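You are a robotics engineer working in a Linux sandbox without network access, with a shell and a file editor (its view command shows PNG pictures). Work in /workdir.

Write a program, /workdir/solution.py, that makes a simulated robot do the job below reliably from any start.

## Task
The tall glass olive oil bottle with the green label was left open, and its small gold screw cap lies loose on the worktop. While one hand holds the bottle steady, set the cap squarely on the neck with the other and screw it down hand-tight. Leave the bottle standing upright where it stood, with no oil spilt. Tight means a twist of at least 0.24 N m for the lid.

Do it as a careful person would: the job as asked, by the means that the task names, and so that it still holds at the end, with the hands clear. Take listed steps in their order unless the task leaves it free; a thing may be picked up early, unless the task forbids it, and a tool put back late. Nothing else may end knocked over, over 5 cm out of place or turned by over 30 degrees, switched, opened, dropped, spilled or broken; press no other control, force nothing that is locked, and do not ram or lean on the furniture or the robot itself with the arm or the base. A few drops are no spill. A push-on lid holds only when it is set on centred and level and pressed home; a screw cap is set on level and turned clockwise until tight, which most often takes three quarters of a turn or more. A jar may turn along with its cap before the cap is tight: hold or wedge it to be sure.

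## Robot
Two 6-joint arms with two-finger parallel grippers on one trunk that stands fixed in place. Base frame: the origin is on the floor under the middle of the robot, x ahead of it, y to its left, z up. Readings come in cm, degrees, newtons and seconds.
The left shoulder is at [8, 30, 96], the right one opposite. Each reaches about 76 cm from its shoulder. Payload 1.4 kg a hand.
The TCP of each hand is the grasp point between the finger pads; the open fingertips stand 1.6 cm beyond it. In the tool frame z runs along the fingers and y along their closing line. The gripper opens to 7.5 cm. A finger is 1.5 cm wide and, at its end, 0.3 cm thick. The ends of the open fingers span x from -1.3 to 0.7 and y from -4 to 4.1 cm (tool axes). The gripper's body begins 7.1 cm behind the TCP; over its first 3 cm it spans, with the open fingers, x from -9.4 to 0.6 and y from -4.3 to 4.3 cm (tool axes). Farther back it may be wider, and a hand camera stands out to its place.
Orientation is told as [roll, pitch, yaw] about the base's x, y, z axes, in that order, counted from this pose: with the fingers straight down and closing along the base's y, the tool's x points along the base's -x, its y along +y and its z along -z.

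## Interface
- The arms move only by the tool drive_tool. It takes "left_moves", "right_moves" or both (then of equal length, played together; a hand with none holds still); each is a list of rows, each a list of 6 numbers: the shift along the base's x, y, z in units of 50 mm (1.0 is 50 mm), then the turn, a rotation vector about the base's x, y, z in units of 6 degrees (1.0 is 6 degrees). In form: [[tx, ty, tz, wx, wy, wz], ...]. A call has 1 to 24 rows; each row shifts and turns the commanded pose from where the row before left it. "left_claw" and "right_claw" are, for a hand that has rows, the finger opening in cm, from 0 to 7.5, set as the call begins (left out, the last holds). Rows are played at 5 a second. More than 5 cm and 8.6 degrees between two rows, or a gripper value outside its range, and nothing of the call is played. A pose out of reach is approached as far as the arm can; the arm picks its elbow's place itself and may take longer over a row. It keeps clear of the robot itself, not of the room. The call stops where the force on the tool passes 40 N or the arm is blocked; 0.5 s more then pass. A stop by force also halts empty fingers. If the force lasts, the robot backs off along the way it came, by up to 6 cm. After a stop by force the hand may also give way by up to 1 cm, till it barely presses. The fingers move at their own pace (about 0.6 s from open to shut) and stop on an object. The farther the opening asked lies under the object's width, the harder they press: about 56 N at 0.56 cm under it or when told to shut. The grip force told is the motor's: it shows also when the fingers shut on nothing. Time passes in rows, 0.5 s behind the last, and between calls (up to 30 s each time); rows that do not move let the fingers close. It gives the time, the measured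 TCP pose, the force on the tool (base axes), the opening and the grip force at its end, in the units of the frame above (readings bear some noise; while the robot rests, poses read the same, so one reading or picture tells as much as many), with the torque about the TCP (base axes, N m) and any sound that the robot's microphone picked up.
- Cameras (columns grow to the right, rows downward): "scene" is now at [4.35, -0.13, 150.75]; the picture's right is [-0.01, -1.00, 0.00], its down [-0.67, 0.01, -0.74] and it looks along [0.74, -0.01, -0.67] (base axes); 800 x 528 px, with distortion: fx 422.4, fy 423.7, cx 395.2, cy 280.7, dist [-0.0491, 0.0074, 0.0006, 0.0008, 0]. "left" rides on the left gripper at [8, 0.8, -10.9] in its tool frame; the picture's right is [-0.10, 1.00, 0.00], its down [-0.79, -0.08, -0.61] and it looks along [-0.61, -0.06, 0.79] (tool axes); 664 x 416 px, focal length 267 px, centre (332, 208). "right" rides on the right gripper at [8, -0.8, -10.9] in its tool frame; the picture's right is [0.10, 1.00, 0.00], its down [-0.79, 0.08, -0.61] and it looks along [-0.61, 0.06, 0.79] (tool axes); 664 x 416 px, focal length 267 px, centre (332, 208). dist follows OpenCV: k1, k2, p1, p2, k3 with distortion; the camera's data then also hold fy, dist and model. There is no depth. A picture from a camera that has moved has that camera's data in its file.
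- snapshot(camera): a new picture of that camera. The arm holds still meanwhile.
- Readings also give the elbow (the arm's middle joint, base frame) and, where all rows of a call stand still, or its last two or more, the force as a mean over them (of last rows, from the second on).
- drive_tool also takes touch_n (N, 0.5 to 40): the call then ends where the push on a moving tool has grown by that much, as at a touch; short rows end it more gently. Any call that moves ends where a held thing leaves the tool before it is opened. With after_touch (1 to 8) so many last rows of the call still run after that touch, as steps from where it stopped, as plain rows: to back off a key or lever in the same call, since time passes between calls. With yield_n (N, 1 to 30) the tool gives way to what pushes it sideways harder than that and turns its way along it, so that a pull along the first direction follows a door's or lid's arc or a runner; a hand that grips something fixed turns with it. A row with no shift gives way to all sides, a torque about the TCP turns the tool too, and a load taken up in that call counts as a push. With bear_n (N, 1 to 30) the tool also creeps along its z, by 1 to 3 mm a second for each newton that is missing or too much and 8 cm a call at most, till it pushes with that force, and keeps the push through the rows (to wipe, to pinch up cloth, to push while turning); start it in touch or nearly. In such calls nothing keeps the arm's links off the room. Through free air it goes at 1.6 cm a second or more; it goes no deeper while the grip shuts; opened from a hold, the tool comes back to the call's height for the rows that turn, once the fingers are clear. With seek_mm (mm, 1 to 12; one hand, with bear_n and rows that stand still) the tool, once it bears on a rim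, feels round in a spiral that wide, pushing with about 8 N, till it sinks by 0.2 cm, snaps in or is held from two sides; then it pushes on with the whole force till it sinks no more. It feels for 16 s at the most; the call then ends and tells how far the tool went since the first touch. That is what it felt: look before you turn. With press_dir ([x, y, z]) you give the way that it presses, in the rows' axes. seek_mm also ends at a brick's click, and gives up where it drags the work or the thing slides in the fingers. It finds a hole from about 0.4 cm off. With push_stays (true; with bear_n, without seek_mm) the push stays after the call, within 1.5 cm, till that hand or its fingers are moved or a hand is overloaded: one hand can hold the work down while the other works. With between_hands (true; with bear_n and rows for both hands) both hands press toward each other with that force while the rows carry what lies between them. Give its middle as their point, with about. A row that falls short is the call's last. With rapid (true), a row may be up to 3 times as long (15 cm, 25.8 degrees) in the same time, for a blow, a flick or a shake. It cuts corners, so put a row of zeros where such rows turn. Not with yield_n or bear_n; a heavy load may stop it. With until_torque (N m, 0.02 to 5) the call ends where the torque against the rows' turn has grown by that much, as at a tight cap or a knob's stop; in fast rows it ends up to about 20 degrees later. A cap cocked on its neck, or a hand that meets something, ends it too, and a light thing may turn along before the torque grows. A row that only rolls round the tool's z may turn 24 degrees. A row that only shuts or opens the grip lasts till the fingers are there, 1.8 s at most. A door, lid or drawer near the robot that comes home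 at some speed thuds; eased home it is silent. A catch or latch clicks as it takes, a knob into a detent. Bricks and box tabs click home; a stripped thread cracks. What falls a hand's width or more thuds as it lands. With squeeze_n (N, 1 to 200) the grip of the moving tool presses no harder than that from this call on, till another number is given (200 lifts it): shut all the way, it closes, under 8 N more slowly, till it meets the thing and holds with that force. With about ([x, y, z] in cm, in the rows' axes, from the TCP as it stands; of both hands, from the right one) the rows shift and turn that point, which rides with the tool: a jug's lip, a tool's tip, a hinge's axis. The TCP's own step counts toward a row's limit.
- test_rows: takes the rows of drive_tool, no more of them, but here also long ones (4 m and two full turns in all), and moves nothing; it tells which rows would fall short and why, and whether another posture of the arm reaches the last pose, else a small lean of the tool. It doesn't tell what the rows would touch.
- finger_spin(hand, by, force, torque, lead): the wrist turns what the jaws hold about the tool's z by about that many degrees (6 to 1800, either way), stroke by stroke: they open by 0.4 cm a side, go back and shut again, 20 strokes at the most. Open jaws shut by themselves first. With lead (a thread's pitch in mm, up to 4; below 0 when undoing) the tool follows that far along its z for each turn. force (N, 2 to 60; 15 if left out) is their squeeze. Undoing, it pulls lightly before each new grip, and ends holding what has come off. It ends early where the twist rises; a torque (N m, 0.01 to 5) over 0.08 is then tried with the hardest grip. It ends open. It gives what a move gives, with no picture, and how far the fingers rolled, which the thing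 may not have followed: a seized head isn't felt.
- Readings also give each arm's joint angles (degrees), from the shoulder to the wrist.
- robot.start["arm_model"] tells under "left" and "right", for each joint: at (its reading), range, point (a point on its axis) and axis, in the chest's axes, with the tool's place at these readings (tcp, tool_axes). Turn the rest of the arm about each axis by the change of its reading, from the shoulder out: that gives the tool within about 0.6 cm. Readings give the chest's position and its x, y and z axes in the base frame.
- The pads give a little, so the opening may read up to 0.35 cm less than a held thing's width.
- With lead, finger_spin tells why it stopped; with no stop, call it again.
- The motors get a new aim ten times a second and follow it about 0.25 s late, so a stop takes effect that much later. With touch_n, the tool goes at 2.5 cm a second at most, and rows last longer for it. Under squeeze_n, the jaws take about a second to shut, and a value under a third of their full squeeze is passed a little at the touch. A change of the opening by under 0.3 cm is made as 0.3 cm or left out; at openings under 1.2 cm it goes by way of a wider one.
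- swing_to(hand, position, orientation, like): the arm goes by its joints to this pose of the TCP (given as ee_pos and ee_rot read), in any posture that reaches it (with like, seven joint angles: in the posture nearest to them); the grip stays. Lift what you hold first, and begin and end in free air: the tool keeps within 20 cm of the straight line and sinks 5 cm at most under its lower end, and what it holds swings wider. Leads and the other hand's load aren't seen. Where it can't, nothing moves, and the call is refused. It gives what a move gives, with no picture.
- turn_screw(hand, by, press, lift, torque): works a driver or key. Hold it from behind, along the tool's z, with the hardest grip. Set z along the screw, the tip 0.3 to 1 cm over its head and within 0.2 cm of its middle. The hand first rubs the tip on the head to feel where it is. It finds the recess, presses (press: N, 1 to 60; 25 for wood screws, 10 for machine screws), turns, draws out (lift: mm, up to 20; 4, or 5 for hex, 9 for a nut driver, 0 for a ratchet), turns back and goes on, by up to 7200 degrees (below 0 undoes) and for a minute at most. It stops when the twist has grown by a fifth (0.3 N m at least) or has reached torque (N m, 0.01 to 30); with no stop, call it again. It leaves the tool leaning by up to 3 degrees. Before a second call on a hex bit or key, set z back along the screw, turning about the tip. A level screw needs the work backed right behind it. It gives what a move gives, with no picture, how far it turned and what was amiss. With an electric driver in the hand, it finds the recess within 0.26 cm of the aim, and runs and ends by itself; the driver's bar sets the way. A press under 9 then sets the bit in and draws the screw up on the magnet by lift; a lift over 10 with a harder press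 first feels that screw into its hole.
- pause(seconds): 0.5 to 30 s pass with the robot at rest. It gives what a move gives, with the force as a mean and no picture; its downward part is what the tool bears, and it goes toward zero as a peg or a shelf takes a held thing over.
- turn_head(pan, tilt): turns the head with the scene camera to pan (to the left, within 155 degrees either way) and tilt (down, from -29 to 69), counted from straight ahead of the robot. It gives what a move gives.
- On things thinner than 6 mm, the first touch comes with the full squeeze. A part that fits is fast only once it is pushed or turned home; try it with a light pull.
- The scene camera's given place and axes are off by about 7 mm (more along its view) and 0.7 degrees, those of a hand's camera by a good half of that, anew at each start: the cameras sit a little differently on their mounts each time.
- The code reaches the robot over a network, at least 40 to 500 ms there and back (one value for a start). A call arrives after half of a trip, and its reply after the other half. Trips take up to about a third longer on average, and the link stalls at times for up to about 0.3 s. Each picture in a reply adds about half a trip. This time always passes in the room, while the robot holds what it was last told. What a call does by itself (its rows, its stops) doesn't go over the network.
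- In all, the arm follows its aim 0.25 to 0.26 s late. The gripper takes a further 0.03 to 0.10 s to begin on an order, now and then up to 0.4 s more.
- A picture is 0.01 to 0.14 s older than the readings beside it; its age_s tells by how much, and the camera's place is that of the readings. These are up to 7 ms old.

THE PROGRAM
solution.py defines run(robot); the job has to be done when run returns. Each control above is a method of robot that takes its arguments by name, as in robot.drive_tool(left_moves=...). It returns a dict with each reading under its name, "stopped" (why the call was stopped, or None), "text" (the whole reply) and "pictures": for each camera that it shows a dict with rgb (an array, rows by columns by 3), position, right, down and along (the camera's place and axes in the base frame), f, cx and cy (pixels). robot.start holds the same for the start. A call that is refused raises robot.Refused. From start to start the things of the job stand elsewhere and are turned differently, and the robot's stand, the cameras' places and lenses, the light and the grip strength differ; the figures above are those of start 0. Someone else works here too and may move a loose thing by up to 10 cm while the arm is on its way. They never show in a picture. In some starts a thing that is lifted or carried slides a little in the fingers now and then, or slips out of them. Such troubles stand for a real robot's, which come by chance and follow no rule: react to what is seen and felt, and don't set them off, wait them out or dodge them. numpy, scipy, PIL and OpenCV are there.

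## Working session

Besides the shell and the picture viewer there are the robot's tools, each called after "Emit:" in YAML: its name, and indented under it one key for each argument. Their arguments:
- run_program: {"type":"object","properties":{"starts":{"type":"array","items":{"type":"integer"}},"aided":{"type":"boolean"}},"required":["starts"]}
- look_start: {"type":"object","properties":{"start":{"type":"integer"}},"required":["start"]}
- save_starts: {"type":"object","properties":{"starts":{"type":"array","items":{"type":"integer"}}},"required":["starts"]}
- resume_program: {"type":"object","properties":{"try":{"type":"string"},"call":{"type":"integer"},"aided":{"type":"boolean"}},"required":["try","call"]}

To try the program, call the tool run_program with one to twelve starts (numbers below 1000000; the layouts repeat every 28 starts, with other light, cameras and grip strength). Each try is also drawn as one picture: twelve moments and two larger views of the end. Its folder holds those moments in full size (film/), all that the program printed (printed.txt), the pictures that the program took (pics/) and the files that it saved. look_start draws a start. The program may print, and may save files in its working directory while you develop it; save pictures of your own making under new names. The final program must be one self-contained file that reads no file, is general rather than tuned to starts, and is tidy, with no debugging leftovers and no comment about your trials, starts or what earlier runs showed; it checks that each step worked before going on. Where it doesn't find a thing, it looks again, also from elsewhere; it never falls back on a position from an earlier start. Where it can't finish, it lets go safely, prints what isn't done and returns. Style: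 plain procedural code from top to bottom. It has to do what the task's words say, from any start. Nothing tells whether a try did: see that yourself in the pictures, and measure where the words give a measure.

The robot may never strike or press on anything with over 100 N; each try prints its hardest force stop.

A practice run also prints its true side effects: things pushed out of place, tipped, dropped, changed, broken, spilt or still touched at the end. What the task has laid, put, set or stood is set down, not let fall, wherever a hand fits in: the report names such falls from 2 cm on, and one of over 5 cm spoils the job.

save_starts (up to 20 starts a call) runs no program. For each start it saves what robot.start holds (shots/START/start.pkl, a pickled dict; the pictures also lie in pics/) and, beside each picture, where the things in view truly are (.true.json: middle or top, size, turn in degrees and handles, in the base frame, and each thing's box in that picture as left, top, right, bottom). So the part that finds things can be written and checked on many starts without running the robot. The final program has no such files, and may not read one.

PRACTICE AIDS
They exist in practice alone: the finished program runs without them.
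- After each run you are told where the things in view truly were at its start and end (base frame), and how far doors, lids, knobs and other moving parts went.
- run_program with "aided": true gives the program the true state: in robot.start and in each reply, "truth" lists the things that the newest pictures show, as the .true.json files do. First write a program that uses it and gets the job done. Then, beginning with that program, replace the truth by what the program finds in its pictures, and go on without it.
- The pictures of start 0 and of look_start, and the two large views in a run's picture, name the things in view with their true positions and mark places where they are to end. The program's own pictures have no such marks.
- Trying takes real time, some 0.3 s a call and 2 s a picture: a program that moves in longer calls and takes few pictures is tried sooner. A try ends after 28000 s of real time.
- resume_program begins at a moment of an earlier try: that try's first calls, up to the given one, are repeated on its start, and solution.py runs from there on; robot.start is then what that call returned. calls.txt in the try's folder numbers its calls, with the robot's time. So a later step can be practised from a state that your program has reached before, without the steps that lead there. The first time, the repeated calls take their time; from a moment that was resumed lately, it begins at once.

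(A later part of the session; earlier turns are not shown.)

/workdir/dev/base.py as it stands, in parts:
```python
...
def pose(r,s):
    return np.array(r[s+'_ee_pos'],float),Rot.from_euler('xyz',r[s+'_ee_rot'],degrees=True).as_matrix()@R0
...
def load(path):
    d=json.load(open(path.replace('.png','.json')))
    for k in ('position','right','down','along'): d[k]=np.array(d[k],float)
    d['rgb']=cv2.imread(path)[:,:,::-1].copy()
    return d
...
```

View /tmp/a.png

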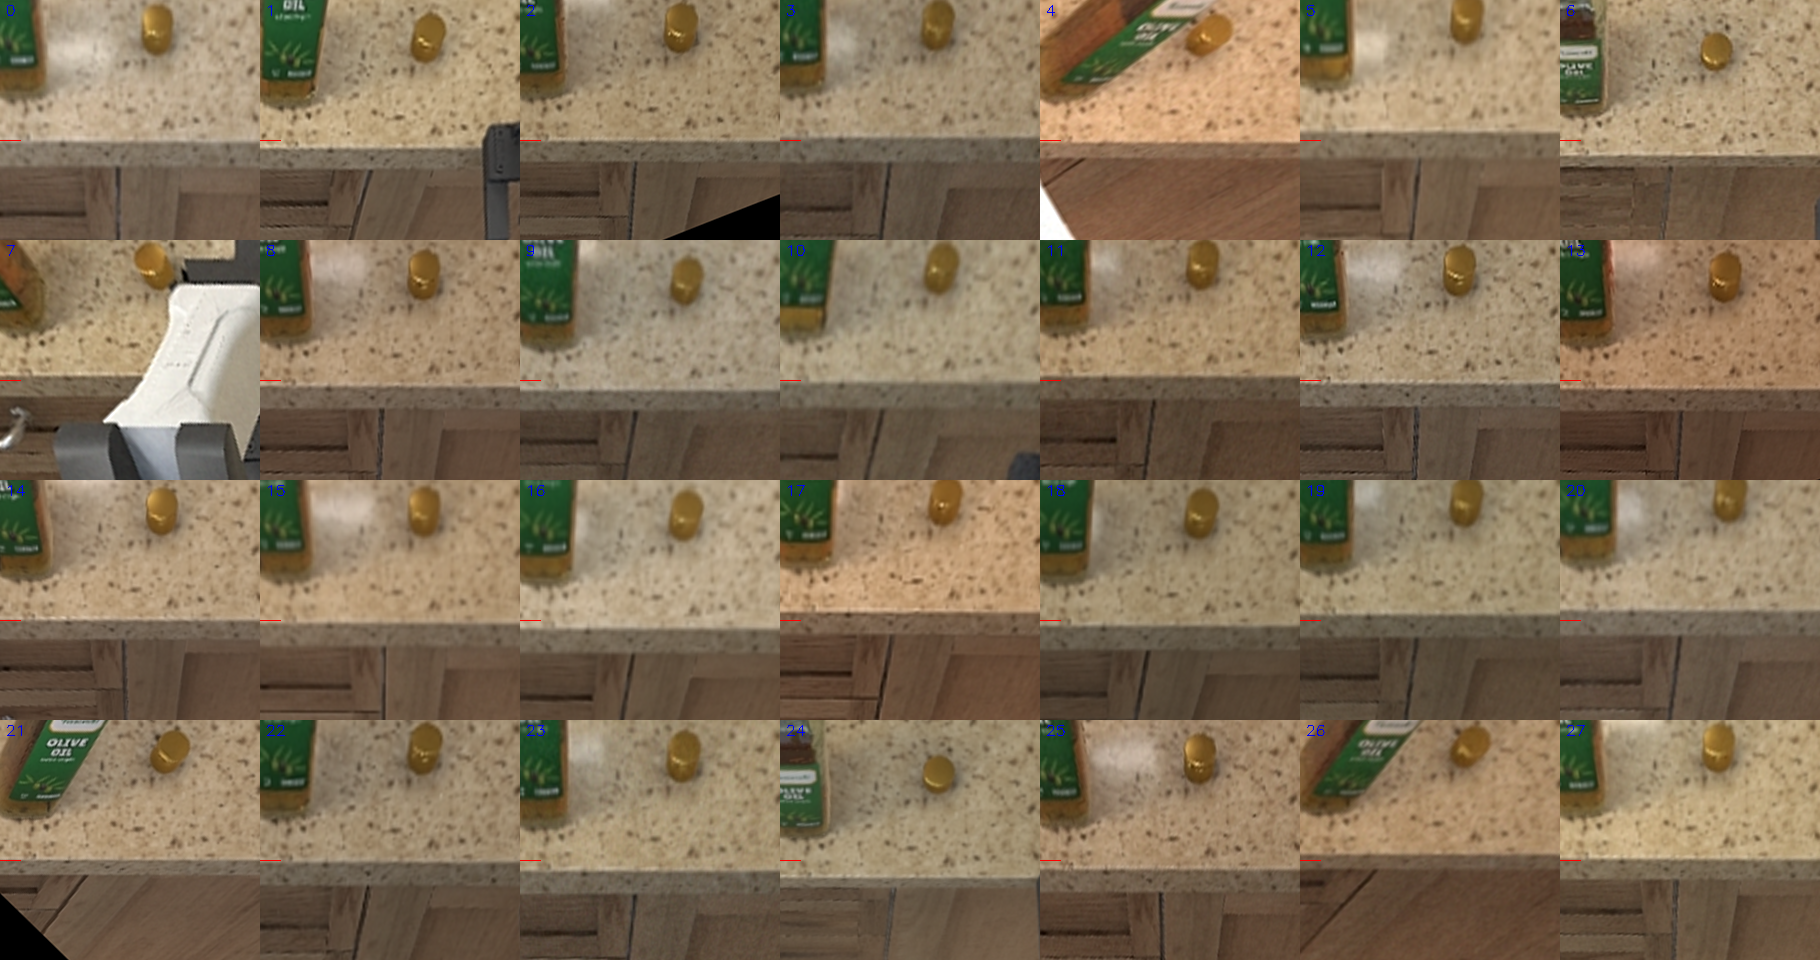

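```bash
mkdir -p /workdir/dev/src; cd /workdir/dev/src; cat > a_model.py <<'E'
"""Set the loose screw cap on the olive oil bottle and screw it hand-tight.

The neck is too high for a hand from above, so the cap is taken from the side
with a level hand and turned in strokes about its own axis while the other hand
holds the bottle. The arms' readings are a few degrees off, so a Kalman filter
learns the arms' errors and the places of the things from every picture.

Lengths are in cm, angles in degrees, forces in N and torques in N m.
"""
import cv2
import numpy as np
from scipy.spatial.transform import Rotation

UP = np.array([0.0, 0.0, 1.0])
OTHER = {"left": "right", "right": "left"}

# The things. Heights count from the worktop.
WORKTOP_HEIGHT = 91.0
BOTTLE_HALF_WIDTH, BOTTLE_HEIGHT = 3.1, 28.8
LABEL_HALF_WIDTH, LABEL_HALF_HEIGHT, LABEL_MIDDLE = 2.425, 6.5, 10.2
CAP_RADIUS, CAP_HEIGHT = 1.57, 2.0

# The arms.
JOINTS = [0, 1, 3, 4, 5, 6]
LEAST_ELBOW = 24.0
FRICTION = np.array([0.2, 0.7, 0.6, 0.5, 0.3, 0.25])
LINK_WEIGHTS = np.array([12.8, 9.8, 5.9, 8.8])
OPEN = 7.5
OPEN_TIPS = np.array([[0.63, -3.91, 1.5], [0.63, 3.91, 1.5]])

# What the filter estimates, each with its first guess and spread.
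ARM_UNKNOWNS = {
    "offset": ([0.0] * 6, [0.6, 1.5, 1.5, 2.5, 2.0, 3.0]),
    "sag": ([0.04, 0.2, 0.3], [0.04, 0.1, 0.15]),
    "play": ([0.0] * 6, [0.08, 0.08, 0.12, 0.2, 0.2, 0.2]),
    "camera turn": ([0.0] * 3, [0.35] * 3),
    "camera shift": ([0.0] * 3, [0.25] * 3),
}
UNKNOWNS = {f"{side} {name}": guess for side in OTHER for name, guess in ARM_UNKNOWNS.items()}
UNKNOWNS.update({
    "room yaw": ([0.0], [3.0]),
    "worktop": ([WORKTOP_HEIGHT], [0.5]),
    "bottle": ([0.0] * 3, [100.0, 100.0, 45.0]),
    "lean": ([0.0] * 3, [0.05] * 3),
    "cap": ([0.0] * 2, [100.0] * 2),
    "held cap": ([0.0] * 3, [1.0] * 3),
})
ENDS = np.cumsum([len(guess) for guess, _ in UNKNOWNS.values()])
PART = {name: slice(end - len(UNKNOWNS[name][0]), end) for name, end in zip(UNKNOWNS, ENDS)}


class Trouble(Exception):
    """The job cannot go on."""


# ---------------------------------------------------------------- geometry

def turn(vector):
    return cv2.Rodrigues(np.radians(np.asarray(vector, float)))[0]


def turn_vector(matrix):
    return Rotation.from_matrix(matrix).as_rotvec(degrees=True)


def unit(vectors):
    return vectors / np.linalg.norm(vectors, axis=-1, keepdims=True)


def heading(yaw):
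    return turn(UP * yaw)[:, 0]


def yaw_of(vector):
    return np.degrees(np.arctan2(vector[1], vector[0]))


def hand_axes(yaw, tilt):
    """Tool axes with the fingers pointing along yaw, tilt below level, closing level."""
    return turn(UP * yaw) @ turn([0, tilt - 90, 0]) @ np.diag([-1.0, 1.0, -1.0])


def slopes(function, values, step=1e-3):
    """Value and Jacobian of a function."""
    value = function(values)
    changed = [function(values + step * row) for row in np.eye(len(values))]
    return value, (np.array(changed) - value).T / step


# ---------------------------------------------------------------- arm model

def chain(arm, joints):
    """Tool position and axes, and each joint's point and axis, of the flawless arm."""
    axes, origin = arm["chest axes"], arm["chest"]
    points, hinges = np.empty((6, 3)), np.empty((6, 3))
    for i, (point, hinge) in enumerate(zip(arm["points"], arm["hinges"])):
        points[i], hinges[i] = origin + axes @ point, axes @ hinge
        axes = axes @ turn(hinge * (joints[i] - arm["at"][i]))
        origin = points[i] - axes @ point
    return origin + axes @ arm["tcp"], axes @ arm["tool axes"], points, hinges


def jacobian(arm, joints):
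    """Tool motion (cm, degrees) for each degree of each joint."""
    position, _, points, hinges = chain(arm, joints)
    return np.vstack([np.radians(np.cross(hinges, position - points)).T, hinges.T])


def gravity_torques(arm, joints):
    _, axes, points, hinges = chain(arm, joints)
    middles = np.array([(points[1] + points[2]) / 2, (points[2] + points[3]) / 2,
                        points[4], points[5] + 2 * axes[:, 2]])
    moments = [LINK_WEIGHTS[i:] @ (middles[i:] - points[i + 1]) / 100 for i in range(3)]
    return np.sum(np.cross(moments, -UP) * hinges[1:4], axis=1)


def tool_pose(job, side, joints=None, state=None):
    """Where the tool truly is at these joint readings."""
    arm = job[side]
    joints = arm["joints"] if joints is None else joints
    state = job["state"] if state is None else state
    bent = joints + state[PART[side + " offset"]] + state[PART[side + " play"]]
    bent[1:4] += state[PART[side + " sag"]] * gravity_torques(arm, joints)
    return chain(arm, bent)[:2]


def solve(job, side, pose, joints=None, free=np.ones(6), turn_weight=0.3):
    """Joint readings that bring the tool nearest to a true pose, and how far it stays off."""
    arm = job[side]
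    joints = arm["joints"] if joints is None else joints
    weights = np.array([1, 1, 1] + [turn_weight] * 3)
    for _ in range(40):
        position, axes = tool_pose(job, side, joints)
        error = weights * np.r_[pose[0] - position, turn_vector(pose[1] @ axes.T)]
        slope = weights[:, None] * jacobian(arm, joints) * free
        step = np.linalg.solve(slope.T @ slope + 1e-5 * np.eye(6), slope.T @ error)
        moved = np.clip(joints + step / max(1, np.abs(step).max() / 20), *arm["limits"])
        if np.abs(moved - joints).max() < 0.003:
            break
        joints = moved
    return joints, np.linalg.norm(error)


def note_joints(job, side, joints, position, axes):
    """Take in rounded joint readings, refined by the tool pose that was read with them."""
    arm = job[side]
    model_position, model_axes = chain(arm, joints)[:2]
    weights = np.array([3.0, 3.0, 3.0, 1.0, 1.0, 1.0])
    slope = weights[:, None] * jacobian(arm, joints)
    error = weights * np.r_[position - model_position, turn_vector(axes @ model_axes.T)]
    joints = joints + np.linalg.solve(slope.T @ slope + 0.3 * np.eye(6), slope.T @ error)
    fade(job, side + " play", np.exp(-np.linalg.norm(joints - arm["joints"]) / 40))
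    arm["joints"] = joints


def read_pose(reply, side):
    axes = Rotation.from_euler("xyz", reply[side + "_ee_rot"], degrees=True).as_matrix()
    return np.array(reply[side + "_ee_pos"], float), axes @ np.diag([-1.0, 1.0, -1.0])


def note_reply(job, reply):
    job["reply"] = reply
    for side in OTHER:
        joints = np.array(reply[side + "_joint angles"], float)[JOINTS]
        note_joints(job, side, joints, *read_pose(reply, side))


def picture_axes(picture):
    axes = np.array([picture["right"], picture["down"], picture["along"]], float).T
    return Rotation.from_matrix(axes).as_matrix()


def new_job(robot):
    start = robot.start
    job = {"robot": robot, "reply": start,
           "state": np.concatenate([guess for guess, _ in UNKNOWNS.values()]),
           "covariance": np.diag(np.concatenate([spread for _, spread in UNKNOWNS.values()]) ** 2)}
    for side in OTHER:
        model = start["arm_model"][side]
        at = np.array(model["at"], float)[JOINTS]
        limits = np.array(model["range"], float)[JOINTS].T + [[2.0], [-2.0]]
        limits[0, 2] = LEAST_ELBOW
        arm = {"at": at, "limits": limits, "joints": at, "aim": at,
               "points": np.array(model["point"], float)[JOINTS],
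               "hinges": unit(np.array(model["axis"], float)[JOINTS]),
               "tcp": np.array(model["tcp"], float),
               "tool axes": Rotation.from_matrix(np.array(model["tool_axes"]).T).as_matrix(),
               "chest": np.array(start["chest position"], float),
               "chest axes": np.array(start["chest axes"], float).T}
        position, axes = chain(arm, at)[:2]
        picture = start["pictures"][side]
        arm["camera place"] = axes.T @ (picture["position"] - position)
        arm["camera axes"] = axes.T @ picture_axes(picture)
        job[side] = arm
    return job


# ---------------------------------------------------------------- Kalman filter

def known(job, name):
    return job["state"][PART[name]].copy()


def fade(job, name, keep):
    """Let a part of the state drift back toward its first guess."""
    part = PART[name]
    job["state"][part] *= keep
    job["covariance"][part, :] *= keep
    job["covariance"][:, part] *= keep
    job["covariance"][part, part] += np.diag(np.square(UNKNOWNS[name][1])) * (1 - keep ** 2)


def loosen(job, name, spread, guess=None):
    """Allow for a part of the state having changed."""
    part = PART[name]
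    job["covariance"][part, part] += np.diag(np.square(spread))
    if guess is not None:
        job["state"][part] = guess


def observe(job, misfit, noise, most_surprise=5.0):
    """Update the state so that misfit(state) nears zero, unless that is too unlikely."""
    prior, covariance = job["state"], job["covariance"]
    state = prior
    for _ in range(2):
        value, slope = slopes(misfit, state)
        gain = np.linalg.solve(slope @ covariance @ slope.T + noise, slope @ covariance).T
        state = prior - gain @ (value + slope @ (prior - state))
    if (state - prior) @ np.linalg.solve(covariance, state - prior) > most_surprise ** 2:
        return False
    rest = np.eye(len(state)) - gain @ slope
    job["state"], job["covariance"] = state, rest @ covariance @ rest.T + gain @ noise @ gain.T
    return True


def label_place(state):
    """The bottle's axis at the height of the label's middle, and the bottle's yaw."""
    x, y, yaw = state[PART["bottle"]]
    return np.array([x, y, state[PART["worktop"]][0] + LABEL_MIDDLE, yaw])


def mouth_place(state):
    x, y, _ = state[PART["bottle"]]
    return np.array([x, y, state[PART["worktop"]][0] + BOTTLE_HEIGHT]) + state[PART["lean"]]


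def cap_place(state):
    return np.r_[state[PART["cap"]], state[PART["worktop"]] + CAP_HEIGHT / 2]


def held_cap_place(job, side, state):
    position, axes = tool_pose(job, side, state=state)
    return position + axes @ state[PART["held cap"]]

E
cat > b_vision.py <<'E'

# ---------------------------------------------------------------- cameras

def camera_pose(job, view, state=None):
    if view["name"] == "scene":
        return view["pose"]
    side = view["name"]
    state = job["state"] if state is None else state
    position, axes = tool_pose(job, side, view["joints"], state)
    place = job[side]["camera place"] + state[PART[side + " camera shift"]]
    return (position + axes @ place,
            axes @ turn(state[PART[side + " camera turn"]]) @ job[side]["camera axes"])


def project(view, camera, points):
    """Pixels of points; what lies behind or far beside the camera lands outside the picture."""
    local = (points - camera[0]) @ camera[1]
    x, y = np.moveaxis(np.clip(local[..., :2] / np.maximum(local[..., 2:], 1e-3), -1.6, 1.6), -1, 0)
    k1, k2, p1, p2, k3 = view["distortion"]
    square = x * x + y * y
    scale = 1 + square * (k1 + square * (k2 + square * k3))
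    bent = np.stack([x * scale + 2 * p1 * x * y + p2 * (square + 2 * x * x),
                     y * scale + 2 * p2 * x * y + p1 * (square + 2 * y * y)], axis=-1)
    return bent * np.diag(view["lens"])[:2] + view["lens"][:2, 2]


def rays(view, pixels):
    """Unit rays through pixels, in the camera's axes."""
    flat = cv2.undistortPoints(np.array(pixels, float).reshape(-1, 1, 2), view["lens"], view["distortion"])
    return unit(np.c_[flat[:, 0], np.ones(len(flat))])


def sample(image, pixels):
    """Image values at a table of pixels, NaN outside the picture."""
    return cv2.remap(image, pixels.astype(np.float32), None, cv2.INTER_LINEAR,
                     borderMode=cv2.BORDER_CONSTANT, borderValue=np.nan)


def new_view(name, picture):
    red, green, blue = np.moveaxis(
        np.log(cv2.GaussianBlur(picture["rgb"].astype(np.float32), (0, 0), 0.7) + 8), -1, 0)
    return {"name": name, "rgb": picture["rgb"],
            "lens": np.array([[picture["f"], 0, picture["cx"]],
                              [0, picture.get("fy", picture["f"]), picture["cy"]], [0, 0, 1.0]]),
            "distortion": np.array(picture.get("dist", np.zeros(5)), float),
            "bright": (red + green + blue) / 3,
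            "green": np.minimum(green - red, 2 * (green - blue) + 0.2),
            "gold": green - blue - 2 * np.maximum(red - green - 0.45, 0) - 2 * np.maximum(green - red, 0),
            "glass": green - (red + blue) / 2}


def room_axes(view, guess):
    """The camera's axes in the room's frame, from the room's upright and level edges.

    Returns the axes and their covariance, or None where the picture has too few edges.
    """
    lines = cv2.createLineSegmentDetector().detect(cv2.cvtColor(view["rgb"], cv2.COLOR_RGB2GRAY))[0]
    if lines is None:
        return None
    lines = lines.reshape(-1, 4).astype(float)
    lengths = np.linalg.norm(lines[:, 2:] - lines[:, :2], axis=1)
    keep = lengths > 14
    if view["name"] != "scene":
        x, y = (((lines[:, :2] + lines[:, 2:]) / 2 - view["lens"][:2, 2]) / view["lens"][0, 0]).T
        keep &= (y < -0.2) | (np.abs(x) > 0.56 + 1.15 * y)     # not the hand's own fingers
    if keep.sum() < 8:
        return None
    lines, lengths = lines[keep], lengths[keep]
    normals = unit(np.cross(rays(view, lines[:, :2]), rays(view, lines[:, 2:])))
    steps = np.arange(-9, 9.1, 1.5)
    grid = np.array(np.meshgrid(steps, steps, steps)).reshape(3, -1).T
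    tried = Rotation.from_rotvec(grid, degrees=True).as_matrix() @ guess
    axes = tried[(np.exp(-(np.abs(tried @ normals.T).min(axis=1) / 0.02) ** 2) @ lengths).argmax()]
    for width in (0.03, 0.02, 0.015, 0.01, 0.01, 0.007, 0.007, 0.007):
        turned = normals @ axes.T
        nearest = np.eye(3)[np.abs(turned).argmin(axis=1)]
        error, slope = np.sum(turned * nearest, axis=1), np.radians(np.cross(turned, nearest))
        spread = np.hypot(width, 0.3 / lengths)
        weighted = slope.T * lengths / 40 / spread ** 2 / (1 + (error / spread) ** 2) ** 2
        covariance = np.linalg.inv(weighted @ slope + 0.03 * np.eye(3))
        axes = turn(-covariance @ weighted @ error) @ axes
    return axes, covariance


def take_in(job, name, picture):
    """Make a view of a picture and learn from it how its camera is turned."""
    view = new_view(name, picture)
    position, axes = np.array(picture["position"], float), picture_axes(picture)
    if name == "scene":
        view["pose"] = position, axes
    else:
        arm = job[name]
        tool_axes = axes @ arm["camera axes"].T
        note_joints(job, name, arm["joints"], position - tool_axes @ arm["camera place"], tool_axes)
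        view["joints"] = arm["joints"]

    def axes_in_room(state):
        return turn(-UP * state[PART["room yaw"]]) @ camera_pose(job, view, state)[1]

    seen = room_axes(view, axes_in_room(job["state"]))
    if seen is not None:
        noise = seen[1] + np.eye(3) * (0.6 if name == "scene" else 0.12) ** 2
        view["levelled"] = observe(job, lambda state: turn_vector(axes_in_room(state) @ seen[0].T), noise)
        if name == "scene" and view["levelled"]:
            view["pose"] = position, turn(UP * known(job, "room yaw")) @ seen[0]
    return view


def look(job, name):
    return take_in(job, name, job["robot"].snapshot(camera=name)["pictures"][name])


def sight_fingertips(job, side, views):
    """Learn where the camera sits on the hand from the tips of the open, black fingers."""
    def tip_pixels(state):
        position, axes = tool_pose(job, side, views[0]["joints"], state)
        return project(views[0], camera_pose(job, views[0], state), position + OPEN_TIPS @ axes.T)

    brightest = np.exp(np.max([view["bright"] for view in views], axis=0))
    tips = []
    for column, row in tip_pixels(job["state"]).astype(int):
        window = brightest[row - 25:row + 45, column - 24:column + 25]
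        dark = window < (np.percentile(window[-15:], 20) + np.percentile(window, 75)) / 2
        dark = cv2.morphologyEx(dark.astype(np.uint8), cv2.MORPH_OPEN, np.ones((3, 3)))
        count, blobs, sizes, _ = cv2.connectedComponentsWithStats(dark)
        if count < 2:
            return False
        rows, columns = np.nonzero(blobs == 1 + sizes[1:, 4].argmax())
        tips.append([columns[rows <= rows.min() + 2].mean() + column - 24, rows.min() + row - 25])
    return observe(job, lambda state: (tip_pixels(state) - tips).ravel(), np.eye(4) * 0.8 ** 2, 4.0)


# ---------------------------------------------------------------- outlines
# An outline is a row of points on a thing's rim as seen from the eye, with the
# rim's direction at each point and a point inside.

def label_outline(place, eye):
    facing = heading(place[3])
    middle, across = place[:3] - BOTTLE_HALF_WIDTH * facing, np.cross(UP, facing)
    points, directions = [], []
    for sign in (-1, 1):
        for share in np.linspace(-0.92, 0.92, 16):
            points.append(sign * LABEL_HALF_WIDTH * across + share * LABEL_HALF_HEIGHT * UP)
            directions.append(UP)
        for share in np.linspace(-0.8, 0.8, 8):
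            points.append(share * LABEL_HALF_WIDTH * across + sign * LABEL_HALF_HEIGHT * UP)
            directions.append(across)
    return middle + points, np.array(directions), middle


def round_outline(middle, axis, eye, flanks, ends):
    """Outline of a round thing; flanks and ends are (height, radius), ends below and above the middle."""
    height_of_eye = (eye - middle) @ axis
    toward = eye - middle - height_of_eye * axis
    distance = np.linalg.norm(toward)
    toward, across = toward / distance, np.cross(axis, toward) / distance
    points, directions = [], []
    for height, radius in flanks:
        near = radius / distance
        for sign in (-1, 1):
            points.append(height * axis + radius * (near * toward + sign * np.sqrt(1 - near ** 2) * across))
            directions.append(axis)
    for height, radius in ends:
        front = 1 if (height_of_eye - height) * height < 0 else -1
        for angle in np.radians(np.linspace(-60, 60, 11)):
            points.append(height * axis + radius * (front * np.cos(angle) * toward + np.sin(angle) * across))
            directions.append(np.cos(angle) * across - front * np.sin(angle) * toward)
    return middle + points, np.array(directions), middle


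def cap_outline(place, eye, axis=UP):
    flanks = [(height, CAP_RADIUS) for height in np.linspace(-0.8, 0.7, 7)]
    return round_outline(place, axis, eye, flanks, [(-CAP_HEIGHT / 2, CAP_RADIUS), (CAP_HEIGHT / 2, CAP_RADIUS - 0.1)])


def outline_pixels(view, camera, outline, place):
    """Pixels of an outline and its outward normals in the picture."""
    points, directions, inside = outline(place, camera[0])
    pixels = project(view, camera, points)
    normals = unit(project(view, camera, points + 0.01 * directions) - pixels + 1e-12)[:, ::-1] * [1, -1]
    outward = np.sum(normals * (pixels - project(view, camera, inside)), axis=1) > 0
    return pixels, np.where(outward[:, None], normals, -normals)


def search(job, view, colour, outline, places, margin):
    """The best of many places for a thing that has more of a colour than what lies round it."""
    camera = camera_pose(job, view)
    middle = places.mean(axis=0)
    points, _, inside = outline(middle, camera[0])
    spokes = (points - inside)[::2]
    middles = inside + (places - middle)[:, None, :3]
    within, beyond = [sample(view[colour], project(view, camera, middles + spokes + step * unit(spokes)))
                      for step in (-margin, margin)]
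    contrast = np.nan_to_num(np.clip(within - beyond, -0.4, 0.4))
    score = contrast.mean(axis=1) - 0.5 * contrast.std(axis=1)
    return places[score.argmax()]


def trace(job, view, colour, outline, place, spread, least_step, reaches=(8, 5, 3, 2, 2)):
    """Fit an outline to where a colour ends. Returns the place and the edge points that agree."""
    camera, guess = camera_pose(job, view), np.array(place, float)
    for reach in reaches:
        pixels, normals = outline_pixels(view, camera, outline, place)
        offsets = np.arange(-reach - 1.5, reach + 1.6, 0.25)
        along = normals[:, ::-1] * [1, -1]
        profiles = sum(sample(view[colour], (pixels + shift * along)[:, None] + offsets[:, None] * normals[:, None])
                       for shift in (-1, 0, 1)) / 3
        visible = np.isfinite(profiles).all(axis=1)
        steps = np.nan_to_num(profiles[:, :-12] - profiles[:, 12:])
        offsets = offsets[6:-6]
        best = (steps * (1 - 0.3 * (offsets / reach) ** 2)).argmax(axis=1)
        height = steps[np.arange(len(best)), best]
        peak = np.maximum(steps - 0.6 * height[:, None], 0) * (np.abs(offsets - offsets[best, None]) < 1.6)
        found = peak @ offsets / (peak.sum(axis=1) + 1e-9)
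        edges, strong = pixels + found[:, None] * normals, visible & (height > least_step)

        def misfit(place):
            return np.sum((project(view, camera, outline(place, camera[0])[0]) - edges) * normals, axis=1)

        error, slope = slopes(misfit, place)
        change, prior = np.zeros(len(place)), np.diag(1 / np.square(spread))
        for width in (reach, reach / 2, reach / 3, reach / 3):
            weighted = slope.T * strong / (1 + ((error + slope @ change) / width) ** 2) ** 2
            change = -np.linalg.solve(weighted @ slope + prior, weighted @ error + prior @ (place - guess))
        place = place + change
    good = strong & (np.abs(error + slope @ change) < 1.2)
    return {"place": place, "edges": edges, "normals": normals, "good": good,
            "share": good.sum() / max(visible.sum(), 0.6 * len(good))}


def learn(job, view, outline, traced, place_in):
    """Hand a traced outline to the filter; place_in(state) is where the state puts the thing."""
    good = traced["good"]
    edges, normals = traced["edges"][good], traced["normals"][good]

    def misfit(state):
        camera = camera_pose(job, view, state)
        points = outline(place_in(state), camera[0])[0][good]
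        return np.sum((project(view, camera, points) - edges) * normals, axis=1)

    shift, swell = (6.0, 1.0) if view["name"] == "scene" else (0.4, 0.3)
    return observe(job, misfit, np.eye(len(edges)) + shift ** 2 * normals @ normals.T + swell ** 2)


def grid_round(middle, *steps):
    return middle + np.array(np.meshgrid(*steps)).reshape(len(steps), -1).T


def sight_bottle(job, view, middle=None, reach=12.0):
    """Find the bottle by its green label within reach of a point, or of where it was."""
    last = label_place(job["state"])
    place = np.r_[last[:2] if middle is None else middle, last[2:]]
    for span, step in ((reach, 1.0), (1.2, 0.3)):
        steps = np.arange(-span, span + 0.01, step)
        places = grid_round(place, steps, steps, np.arange(-2, 3) * step, [0])
        place = search(job, view, "green", label_outline, places, 0.3 + step / 2)
    traced = trace(job, view, "green", label_outline, place, [3, 3, 3, 30], 0.1)
    if traced["share"] < 0.6:
        return False
    if middle is None and learn(job, view, label_outline, traced, label_place):
        return True
    loosen(job, "bottle", [10, 10, 20], traced["place"][[0, 1, 3]])
    return learn(job, view, label_outline, traced, label_place)


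def sight_cap(job, view, middle=None, reach=12.0):
    """Find the gold cap on the worktop within reach of a point, or of where it was."""
    last = cap_place(job["state"])
    place = np.r_[last[:2] if middle is None else middle, last[2]]
    for span, step in ((reach, 0.5), (0.6, 0.15)):
        steps = np.arange(-span, span + 0.01, step)
        places = grid_round(place, steps, steps, np.arange(-1, 2) * step)
        places = places[np.linalg.norm(places[:, :2] - known(job, "bottle")[:2], axis=1) > 4.5]
        if len(places) == 0:
            return False
        place = search(job, view, "gold", cap_outline, places, 0.25 + step / 2)
    traced = trace(job, view, "gold", cap_outline, place, [1, 1, 1], 0.1, (4, 3, 2, 2))
    if traced["share"] < 0.6:
        return False
    if middle is None and learn(job, view, cap_outline, traced, cap_place):
        return True
    loosen(job, "cap", [10, 10], traced["place"][:2])
    return learn(job, view, cap_outline, traced, cap_place)


def sight_edge(job, view):
    """How far along the room's x the worktop's lit top ends, in front of the cap; or None."""
    ahead, cap = heading(known(job, "room yaw")[0]), cap_place(job["state"])
    depths, widths = np.arange(-1.0, 30.0, 0.1), np.arange(-12.0, 12.0, 0.3)
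    points = cap - CAP_HEIGHT / 2 * UP - depths[:, None, None] * ahead + widths[:, None] * np.cross(UP, ahead)
    strip = sample(view["bright"], project(view, camera_pose(job, view), points))
    drops = strip[:-8] - strip[8:]
    seen = np.isfinite(drops).sum(axis=1) > 25
    drop = np.zeros(len(drops))
    drop[seen] = np.nanmedian(drops[seen], axis=1)
    if drop.max() < 0.15:
        return None
    first = np.argmax(drop > 0.15)
    return cap @ ahead - depths[first + drop[first:first + 8].argmax() + 4]

E
cd ..; cat > t1.py <<'E'
import pickle,sys,json,time
src=open('src/a_model.py').read()+open('src/b_vision.py').read()
exec(src)
np.set_printoptions(suppress=True,precision=2,linewidth=200)
class Fake: pass
last={}
_trace=trace
def trace(*a,**k):
    t=_trace(*a,**k);last['t']=t;return t
def truth_of(i):
    T=json.load(open(f'../shots/{i}/pics/000_scene.true.json'));T=T.get('things',T) if isinstance(T,dict) else T
    return {x['name']:x for x in T}
if __name__=='__main__':
  for i in range(40):
    r=Fake();r.start=pickle.load(open(f'../shots/{i}/start.pkl','rb'));job=new_job(r);t=time.time()
    v=take_in(job,'scene',r.start['pictures']['scene']);T=truth_of(i);b=np.array(T['olive oil bottle']['centre'])
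    ok=sight_bottle(job,v,[62,0],30);s1=last['t']['share'];ok2=sight_cap(job,v,known(job,'bottle')[:2],24);s2=last['t']['share']
    e=sight_edge(job,v) if ok2 else None
    print(i,v.get('levelled'),known(job,'room yaw'),ok,round(s1,2),known(job,'bottle')-[b[0],b[1],0],ok2,round(s2,2),known(job,'cap')-b[:2]-[3,-14],known(job,'worktop'),e and round(e-known(job,'cap')[0],2),round(time.time()-t,1))
E
python3 t1.py
```

```text
0 True [0.1] True 0.94 [-0.43  0.03 -2.34] False 0.53 [-70.   4.] [91.35] None 0.7
1 True [0.46] True 1.0 [-0.76 -0.1  -0.42] True 1.0 [-0.57 -0.01] [91.19] -10.45 0.7
2 True [0.2] True 0.96 [ 0.23  0.2  -1.91] True 1.0 [0.06 0.38] [91.52] -10.51 0.7
3 True [-0.27] True 1.0 [-0.2   0.14 -0.59] True 0.67 [0.34 0.24] [91.3] -10.36 0.6
4 True [0.85] True 0.96 [0.92 1.59 2.3 ] True 0.92 [1.28 0.9 ] [91.04] -10.33 0.7
5 True [0.15] True 0.96 [1.04 0.34 1.31] True 0.81 [ 1.09 -0.23] [91.35] -10.62 0.7
6 True [-0.5] True 0.94 [-0.78 -0.28  0.64] True 1.0 [-1.67 -0.04] [91.01] -9.88 0.7
7 True [0.08] True 0.96 [ 0.64 -1.09 -2.48] True 0.89 [0.55 0.25] [91.1] -15.32 0.7
8 True [0.06] True 0.9 [-0.51 -0.39 -1.8 ] True 1.0 [-0.58 -0.12] [91.32] -10.3 0.6
9 True [0.11] True 1.0 [-1.08 -0.65 -1.44] False 0.53 [-60.  14.] [91.2] None 0.6
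10 True [-0.61] True 0.92 [ 0.1  -0.77 -1.74] True 0.61 [-0.22 -0.38] [91.35] -10.4 0.6
11 True [0.31] True 0.98 [ 0.57 -0.01 -1.22] True 0.67 [0.52 0.36] [91.35] -10.45 0.7
12 True [-0.14] True 0.98 [-0.21  0.08 -1.93] True 0.97 [-0.33  0.14] [91.43] -10.39 0.6
13 True [-0.84] True 0.96 [-1.17 -1.2  -1.67] True 1.0 [-0.82 -1.18] [91.28] -10.33 0.9
14 True [0.14] True 0.94 [ 0.19 -0.36 -0.39] True 0.86 [0.01 0.07] [91.2] -10.21 0.6
15 True [0.48] True 0.94 [-0.14  0.36 -0.87] True 0.67 [-0.43  0.29] [91.33] -10.13 0.8
16 True [-0.74] True 0.96 [-1.1  -1.04 -2.04] True 0.69 [-0.9  -1.08] [91.39] -10.31 0.6
17 True [-0.15] True 0.96 [ 0.52 -0.69 -1.06] True 0.72 [ 0.83 -0.35] [91.34] -10.36 0.6
18 True [0.11] True 1.0 [-1.15  0.22 -0.74] True 0.69 [-0.5   0.37] [91.35] -10.43 0.6
19 True [0.56] True 1.0 [ 0.5   0.23 -1.22] True 0.81 [0.86 0.2 ] [91.39] -10.64 0.6
20 True [0.37] True 0.96 [ 0.15  0.04 -1.6 ] True 0.86 [ 1.13 -0.26] [91.53] -10.66 0.6
21 True [0.21] True 0.96 [ 0.86 -0.06  0.4 ] True 1.0 [ 0.31 -0.21] [91.21] -10.3 0.6
22 True [-0.35] True 0.98 [ 0.45 -0.66 -2.01] True 1.0 [-0.24 -0.4 ] [91.44] -10.31 0.6
23 True [-0.12] True 0.92 [-0.64  0.37 -3.48] True 0.92 [-1.25 -0.13] [91.77] -10.48 0.7
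24 True [0.37] True 0.94 [-1.25  0.49  0.59] True 0.81 [-1.71  0.58] [91.02] -10.19 0.7
25 True [-0.42] True 0.96 [-0.97 -0.75 -1.04] True 1.0 [-0.87 -0.24] [91.2] -10.31 0.7
26 True [0.35] True 0.94 [1.8  0.48 2.01] True 1.0 [ 1.19 -0.04] [91.06] -10.33 0.7
27 True [-0.92] True 0.96 [ 0.37 -0.34 -2.75] True 0.81 [ 0.04 -0.53] [91.44] -10.33 0.6
28 True [0.14] True 0.96 [-1.67  0.13 -1.01] True 0.69 [-1.33  0.47] [91.46] -10.31 0.6
29 True [0.4] True 0.88 [-0.47  2.65  2.68] True 0.75 [-0.31  1.89] [91.05] -10.12 0.6
30 True [-0.31] True 0.94 [ 1.58 -0.1  -1.78] True 0.75 [1.45 0.25] [91.4] -10.28 0.7
31 True [0.37] True 0.9 [0.27 0.56 0.62] True 0.92 [-0.24  0.39] [91.03] -10.36 0.6
32 True [-0.29] True 0.9 [ 0.52 -1.22 -1.85] True 0.61 [ 0.54 -0.38] [91.09] -10.15 0.7
33 True [-0.76] True 0.96 [ 0.61 -0.02 -1.36] True 1.0 [ 1.02 -0.31] [91.36] -10.48 0.7
34 True [-0.1] True 0.98 [ 0.32  0.18 -1.42] True 1.0 [0.59 0.25] [91.51] -10.48 0.7
35 True [-0.21] True 0.96 [ 1.09 -1.27 -1.08] True 0.89 [ 0.42 -0.98] [91.44] -10.45 0.7
36 True [0.06] True 1.0 [-0.78 -0.17 -1.89] True 0.78 [-0.61 -0.49] [91.36] -10.5 0.7
37 True [0.41] True 1.0 [-0.57 -0.36 -0.24] True 0.69 [-0.31 -0.14] [91.19] -10.3 0.6
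38 True [0.57] True 0.92 [-0.67  0.97 -0.17] True 0.64 [-0.15  1.1 ] [91.15] -10.58 0.7
39 True [0.23] True 0.94 [ 0.41 -0.47 -1.13] True 0.72 [ 0.49 -0.16] [91.4] -10.44 0.7
```

```bash
cd /workdir/dev; cat > ov.py <<'E'
def overlay(job,view,colour,outline,t,size=240,feat=False):
    cam=camera_pose(job,view);px,n=outline_pixels(view,cam,outline,t['place'])
    c=(px.min(0)+px.max(0))/2;h=max(np.ptp(px,axis=0).max()*0.75,14);s=size/2/h
    M=np.array([[s,0,size/2-s*c[0]],[0,s,size/2-s*c[1]]])
    src=view['rgb']
    if feat:
        f=view[colour];w=cv2.warpAffine(f,M,(size,size),borderMode=cv2.BORDER_REPLICATE);lo,hi=np.percentile(w,[2,98]);src=np.dstack([np.clip((f-lo)/(hi-lo+1e-6)*255,0,255).astype(np.uint8)]*3)
    im=cv2.warpAffine(src,M,(size,size),flags=cv2.INTER_CUBIC)
    for p,e,g in zip(px,t['edges'],t['good']):
        cv2.circle(im,tuple(np.clip(M@np.r_[p,1],-999,999).astype(int).tolist()),1,(0,255,255),-1)
        cv2.circle(im,tuple(np.clip(M@np.r_[e,1],-999,999).astype(int).tolist()),1,(0,0,255) if g else (255,0,0),-1)
    cv2.putText(im,f"{t['share']:.2f}",(3,size-5),0,0.45,(255,0,255))
    return im
def sheet(tiles,path,cols=8):
    if not tiles: return
    tiles=tiles+[tiles[0]*0]*(-len(tiles)%cols)
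    cv2.imwrite(path,np.vstack([np.hstack(tiles[k:k+cols]) for k in range(0,len(tiles),cols)])[:,:,::-1])
E
cat > t2.py <<'E'
exec(open('t1.py').read().split("if __name__")[0]);exec(open('ov.py').read())
tiles=[]
def trace(job,view,colour,outline,*a,**k):
    t=_trace(job,view,colour,outline,*a,**k);last['t']=t;tiles.append(overlay(job,view,colour,outline,t));tiles.append(overlay(job,view,colour,outline,t,feat=True));return t
for i in (0,9,10,23,32,4,38,2):
    r=Fake();r.start=pickle.load(open(f'../shots/{i}/start.pkl','rb'));job=new_job(r)
    v=take_in(job,'scene',r.start['pictures']['scene'])
    ok=sight_bottle(job,v,[62,0],30);ok2=sight_cap(job,v,known(job,'bottle')[:2],24)
sheet(tiles,'/tmp/a.png')
E
python3 t2.py
```

```text
(no output)
```

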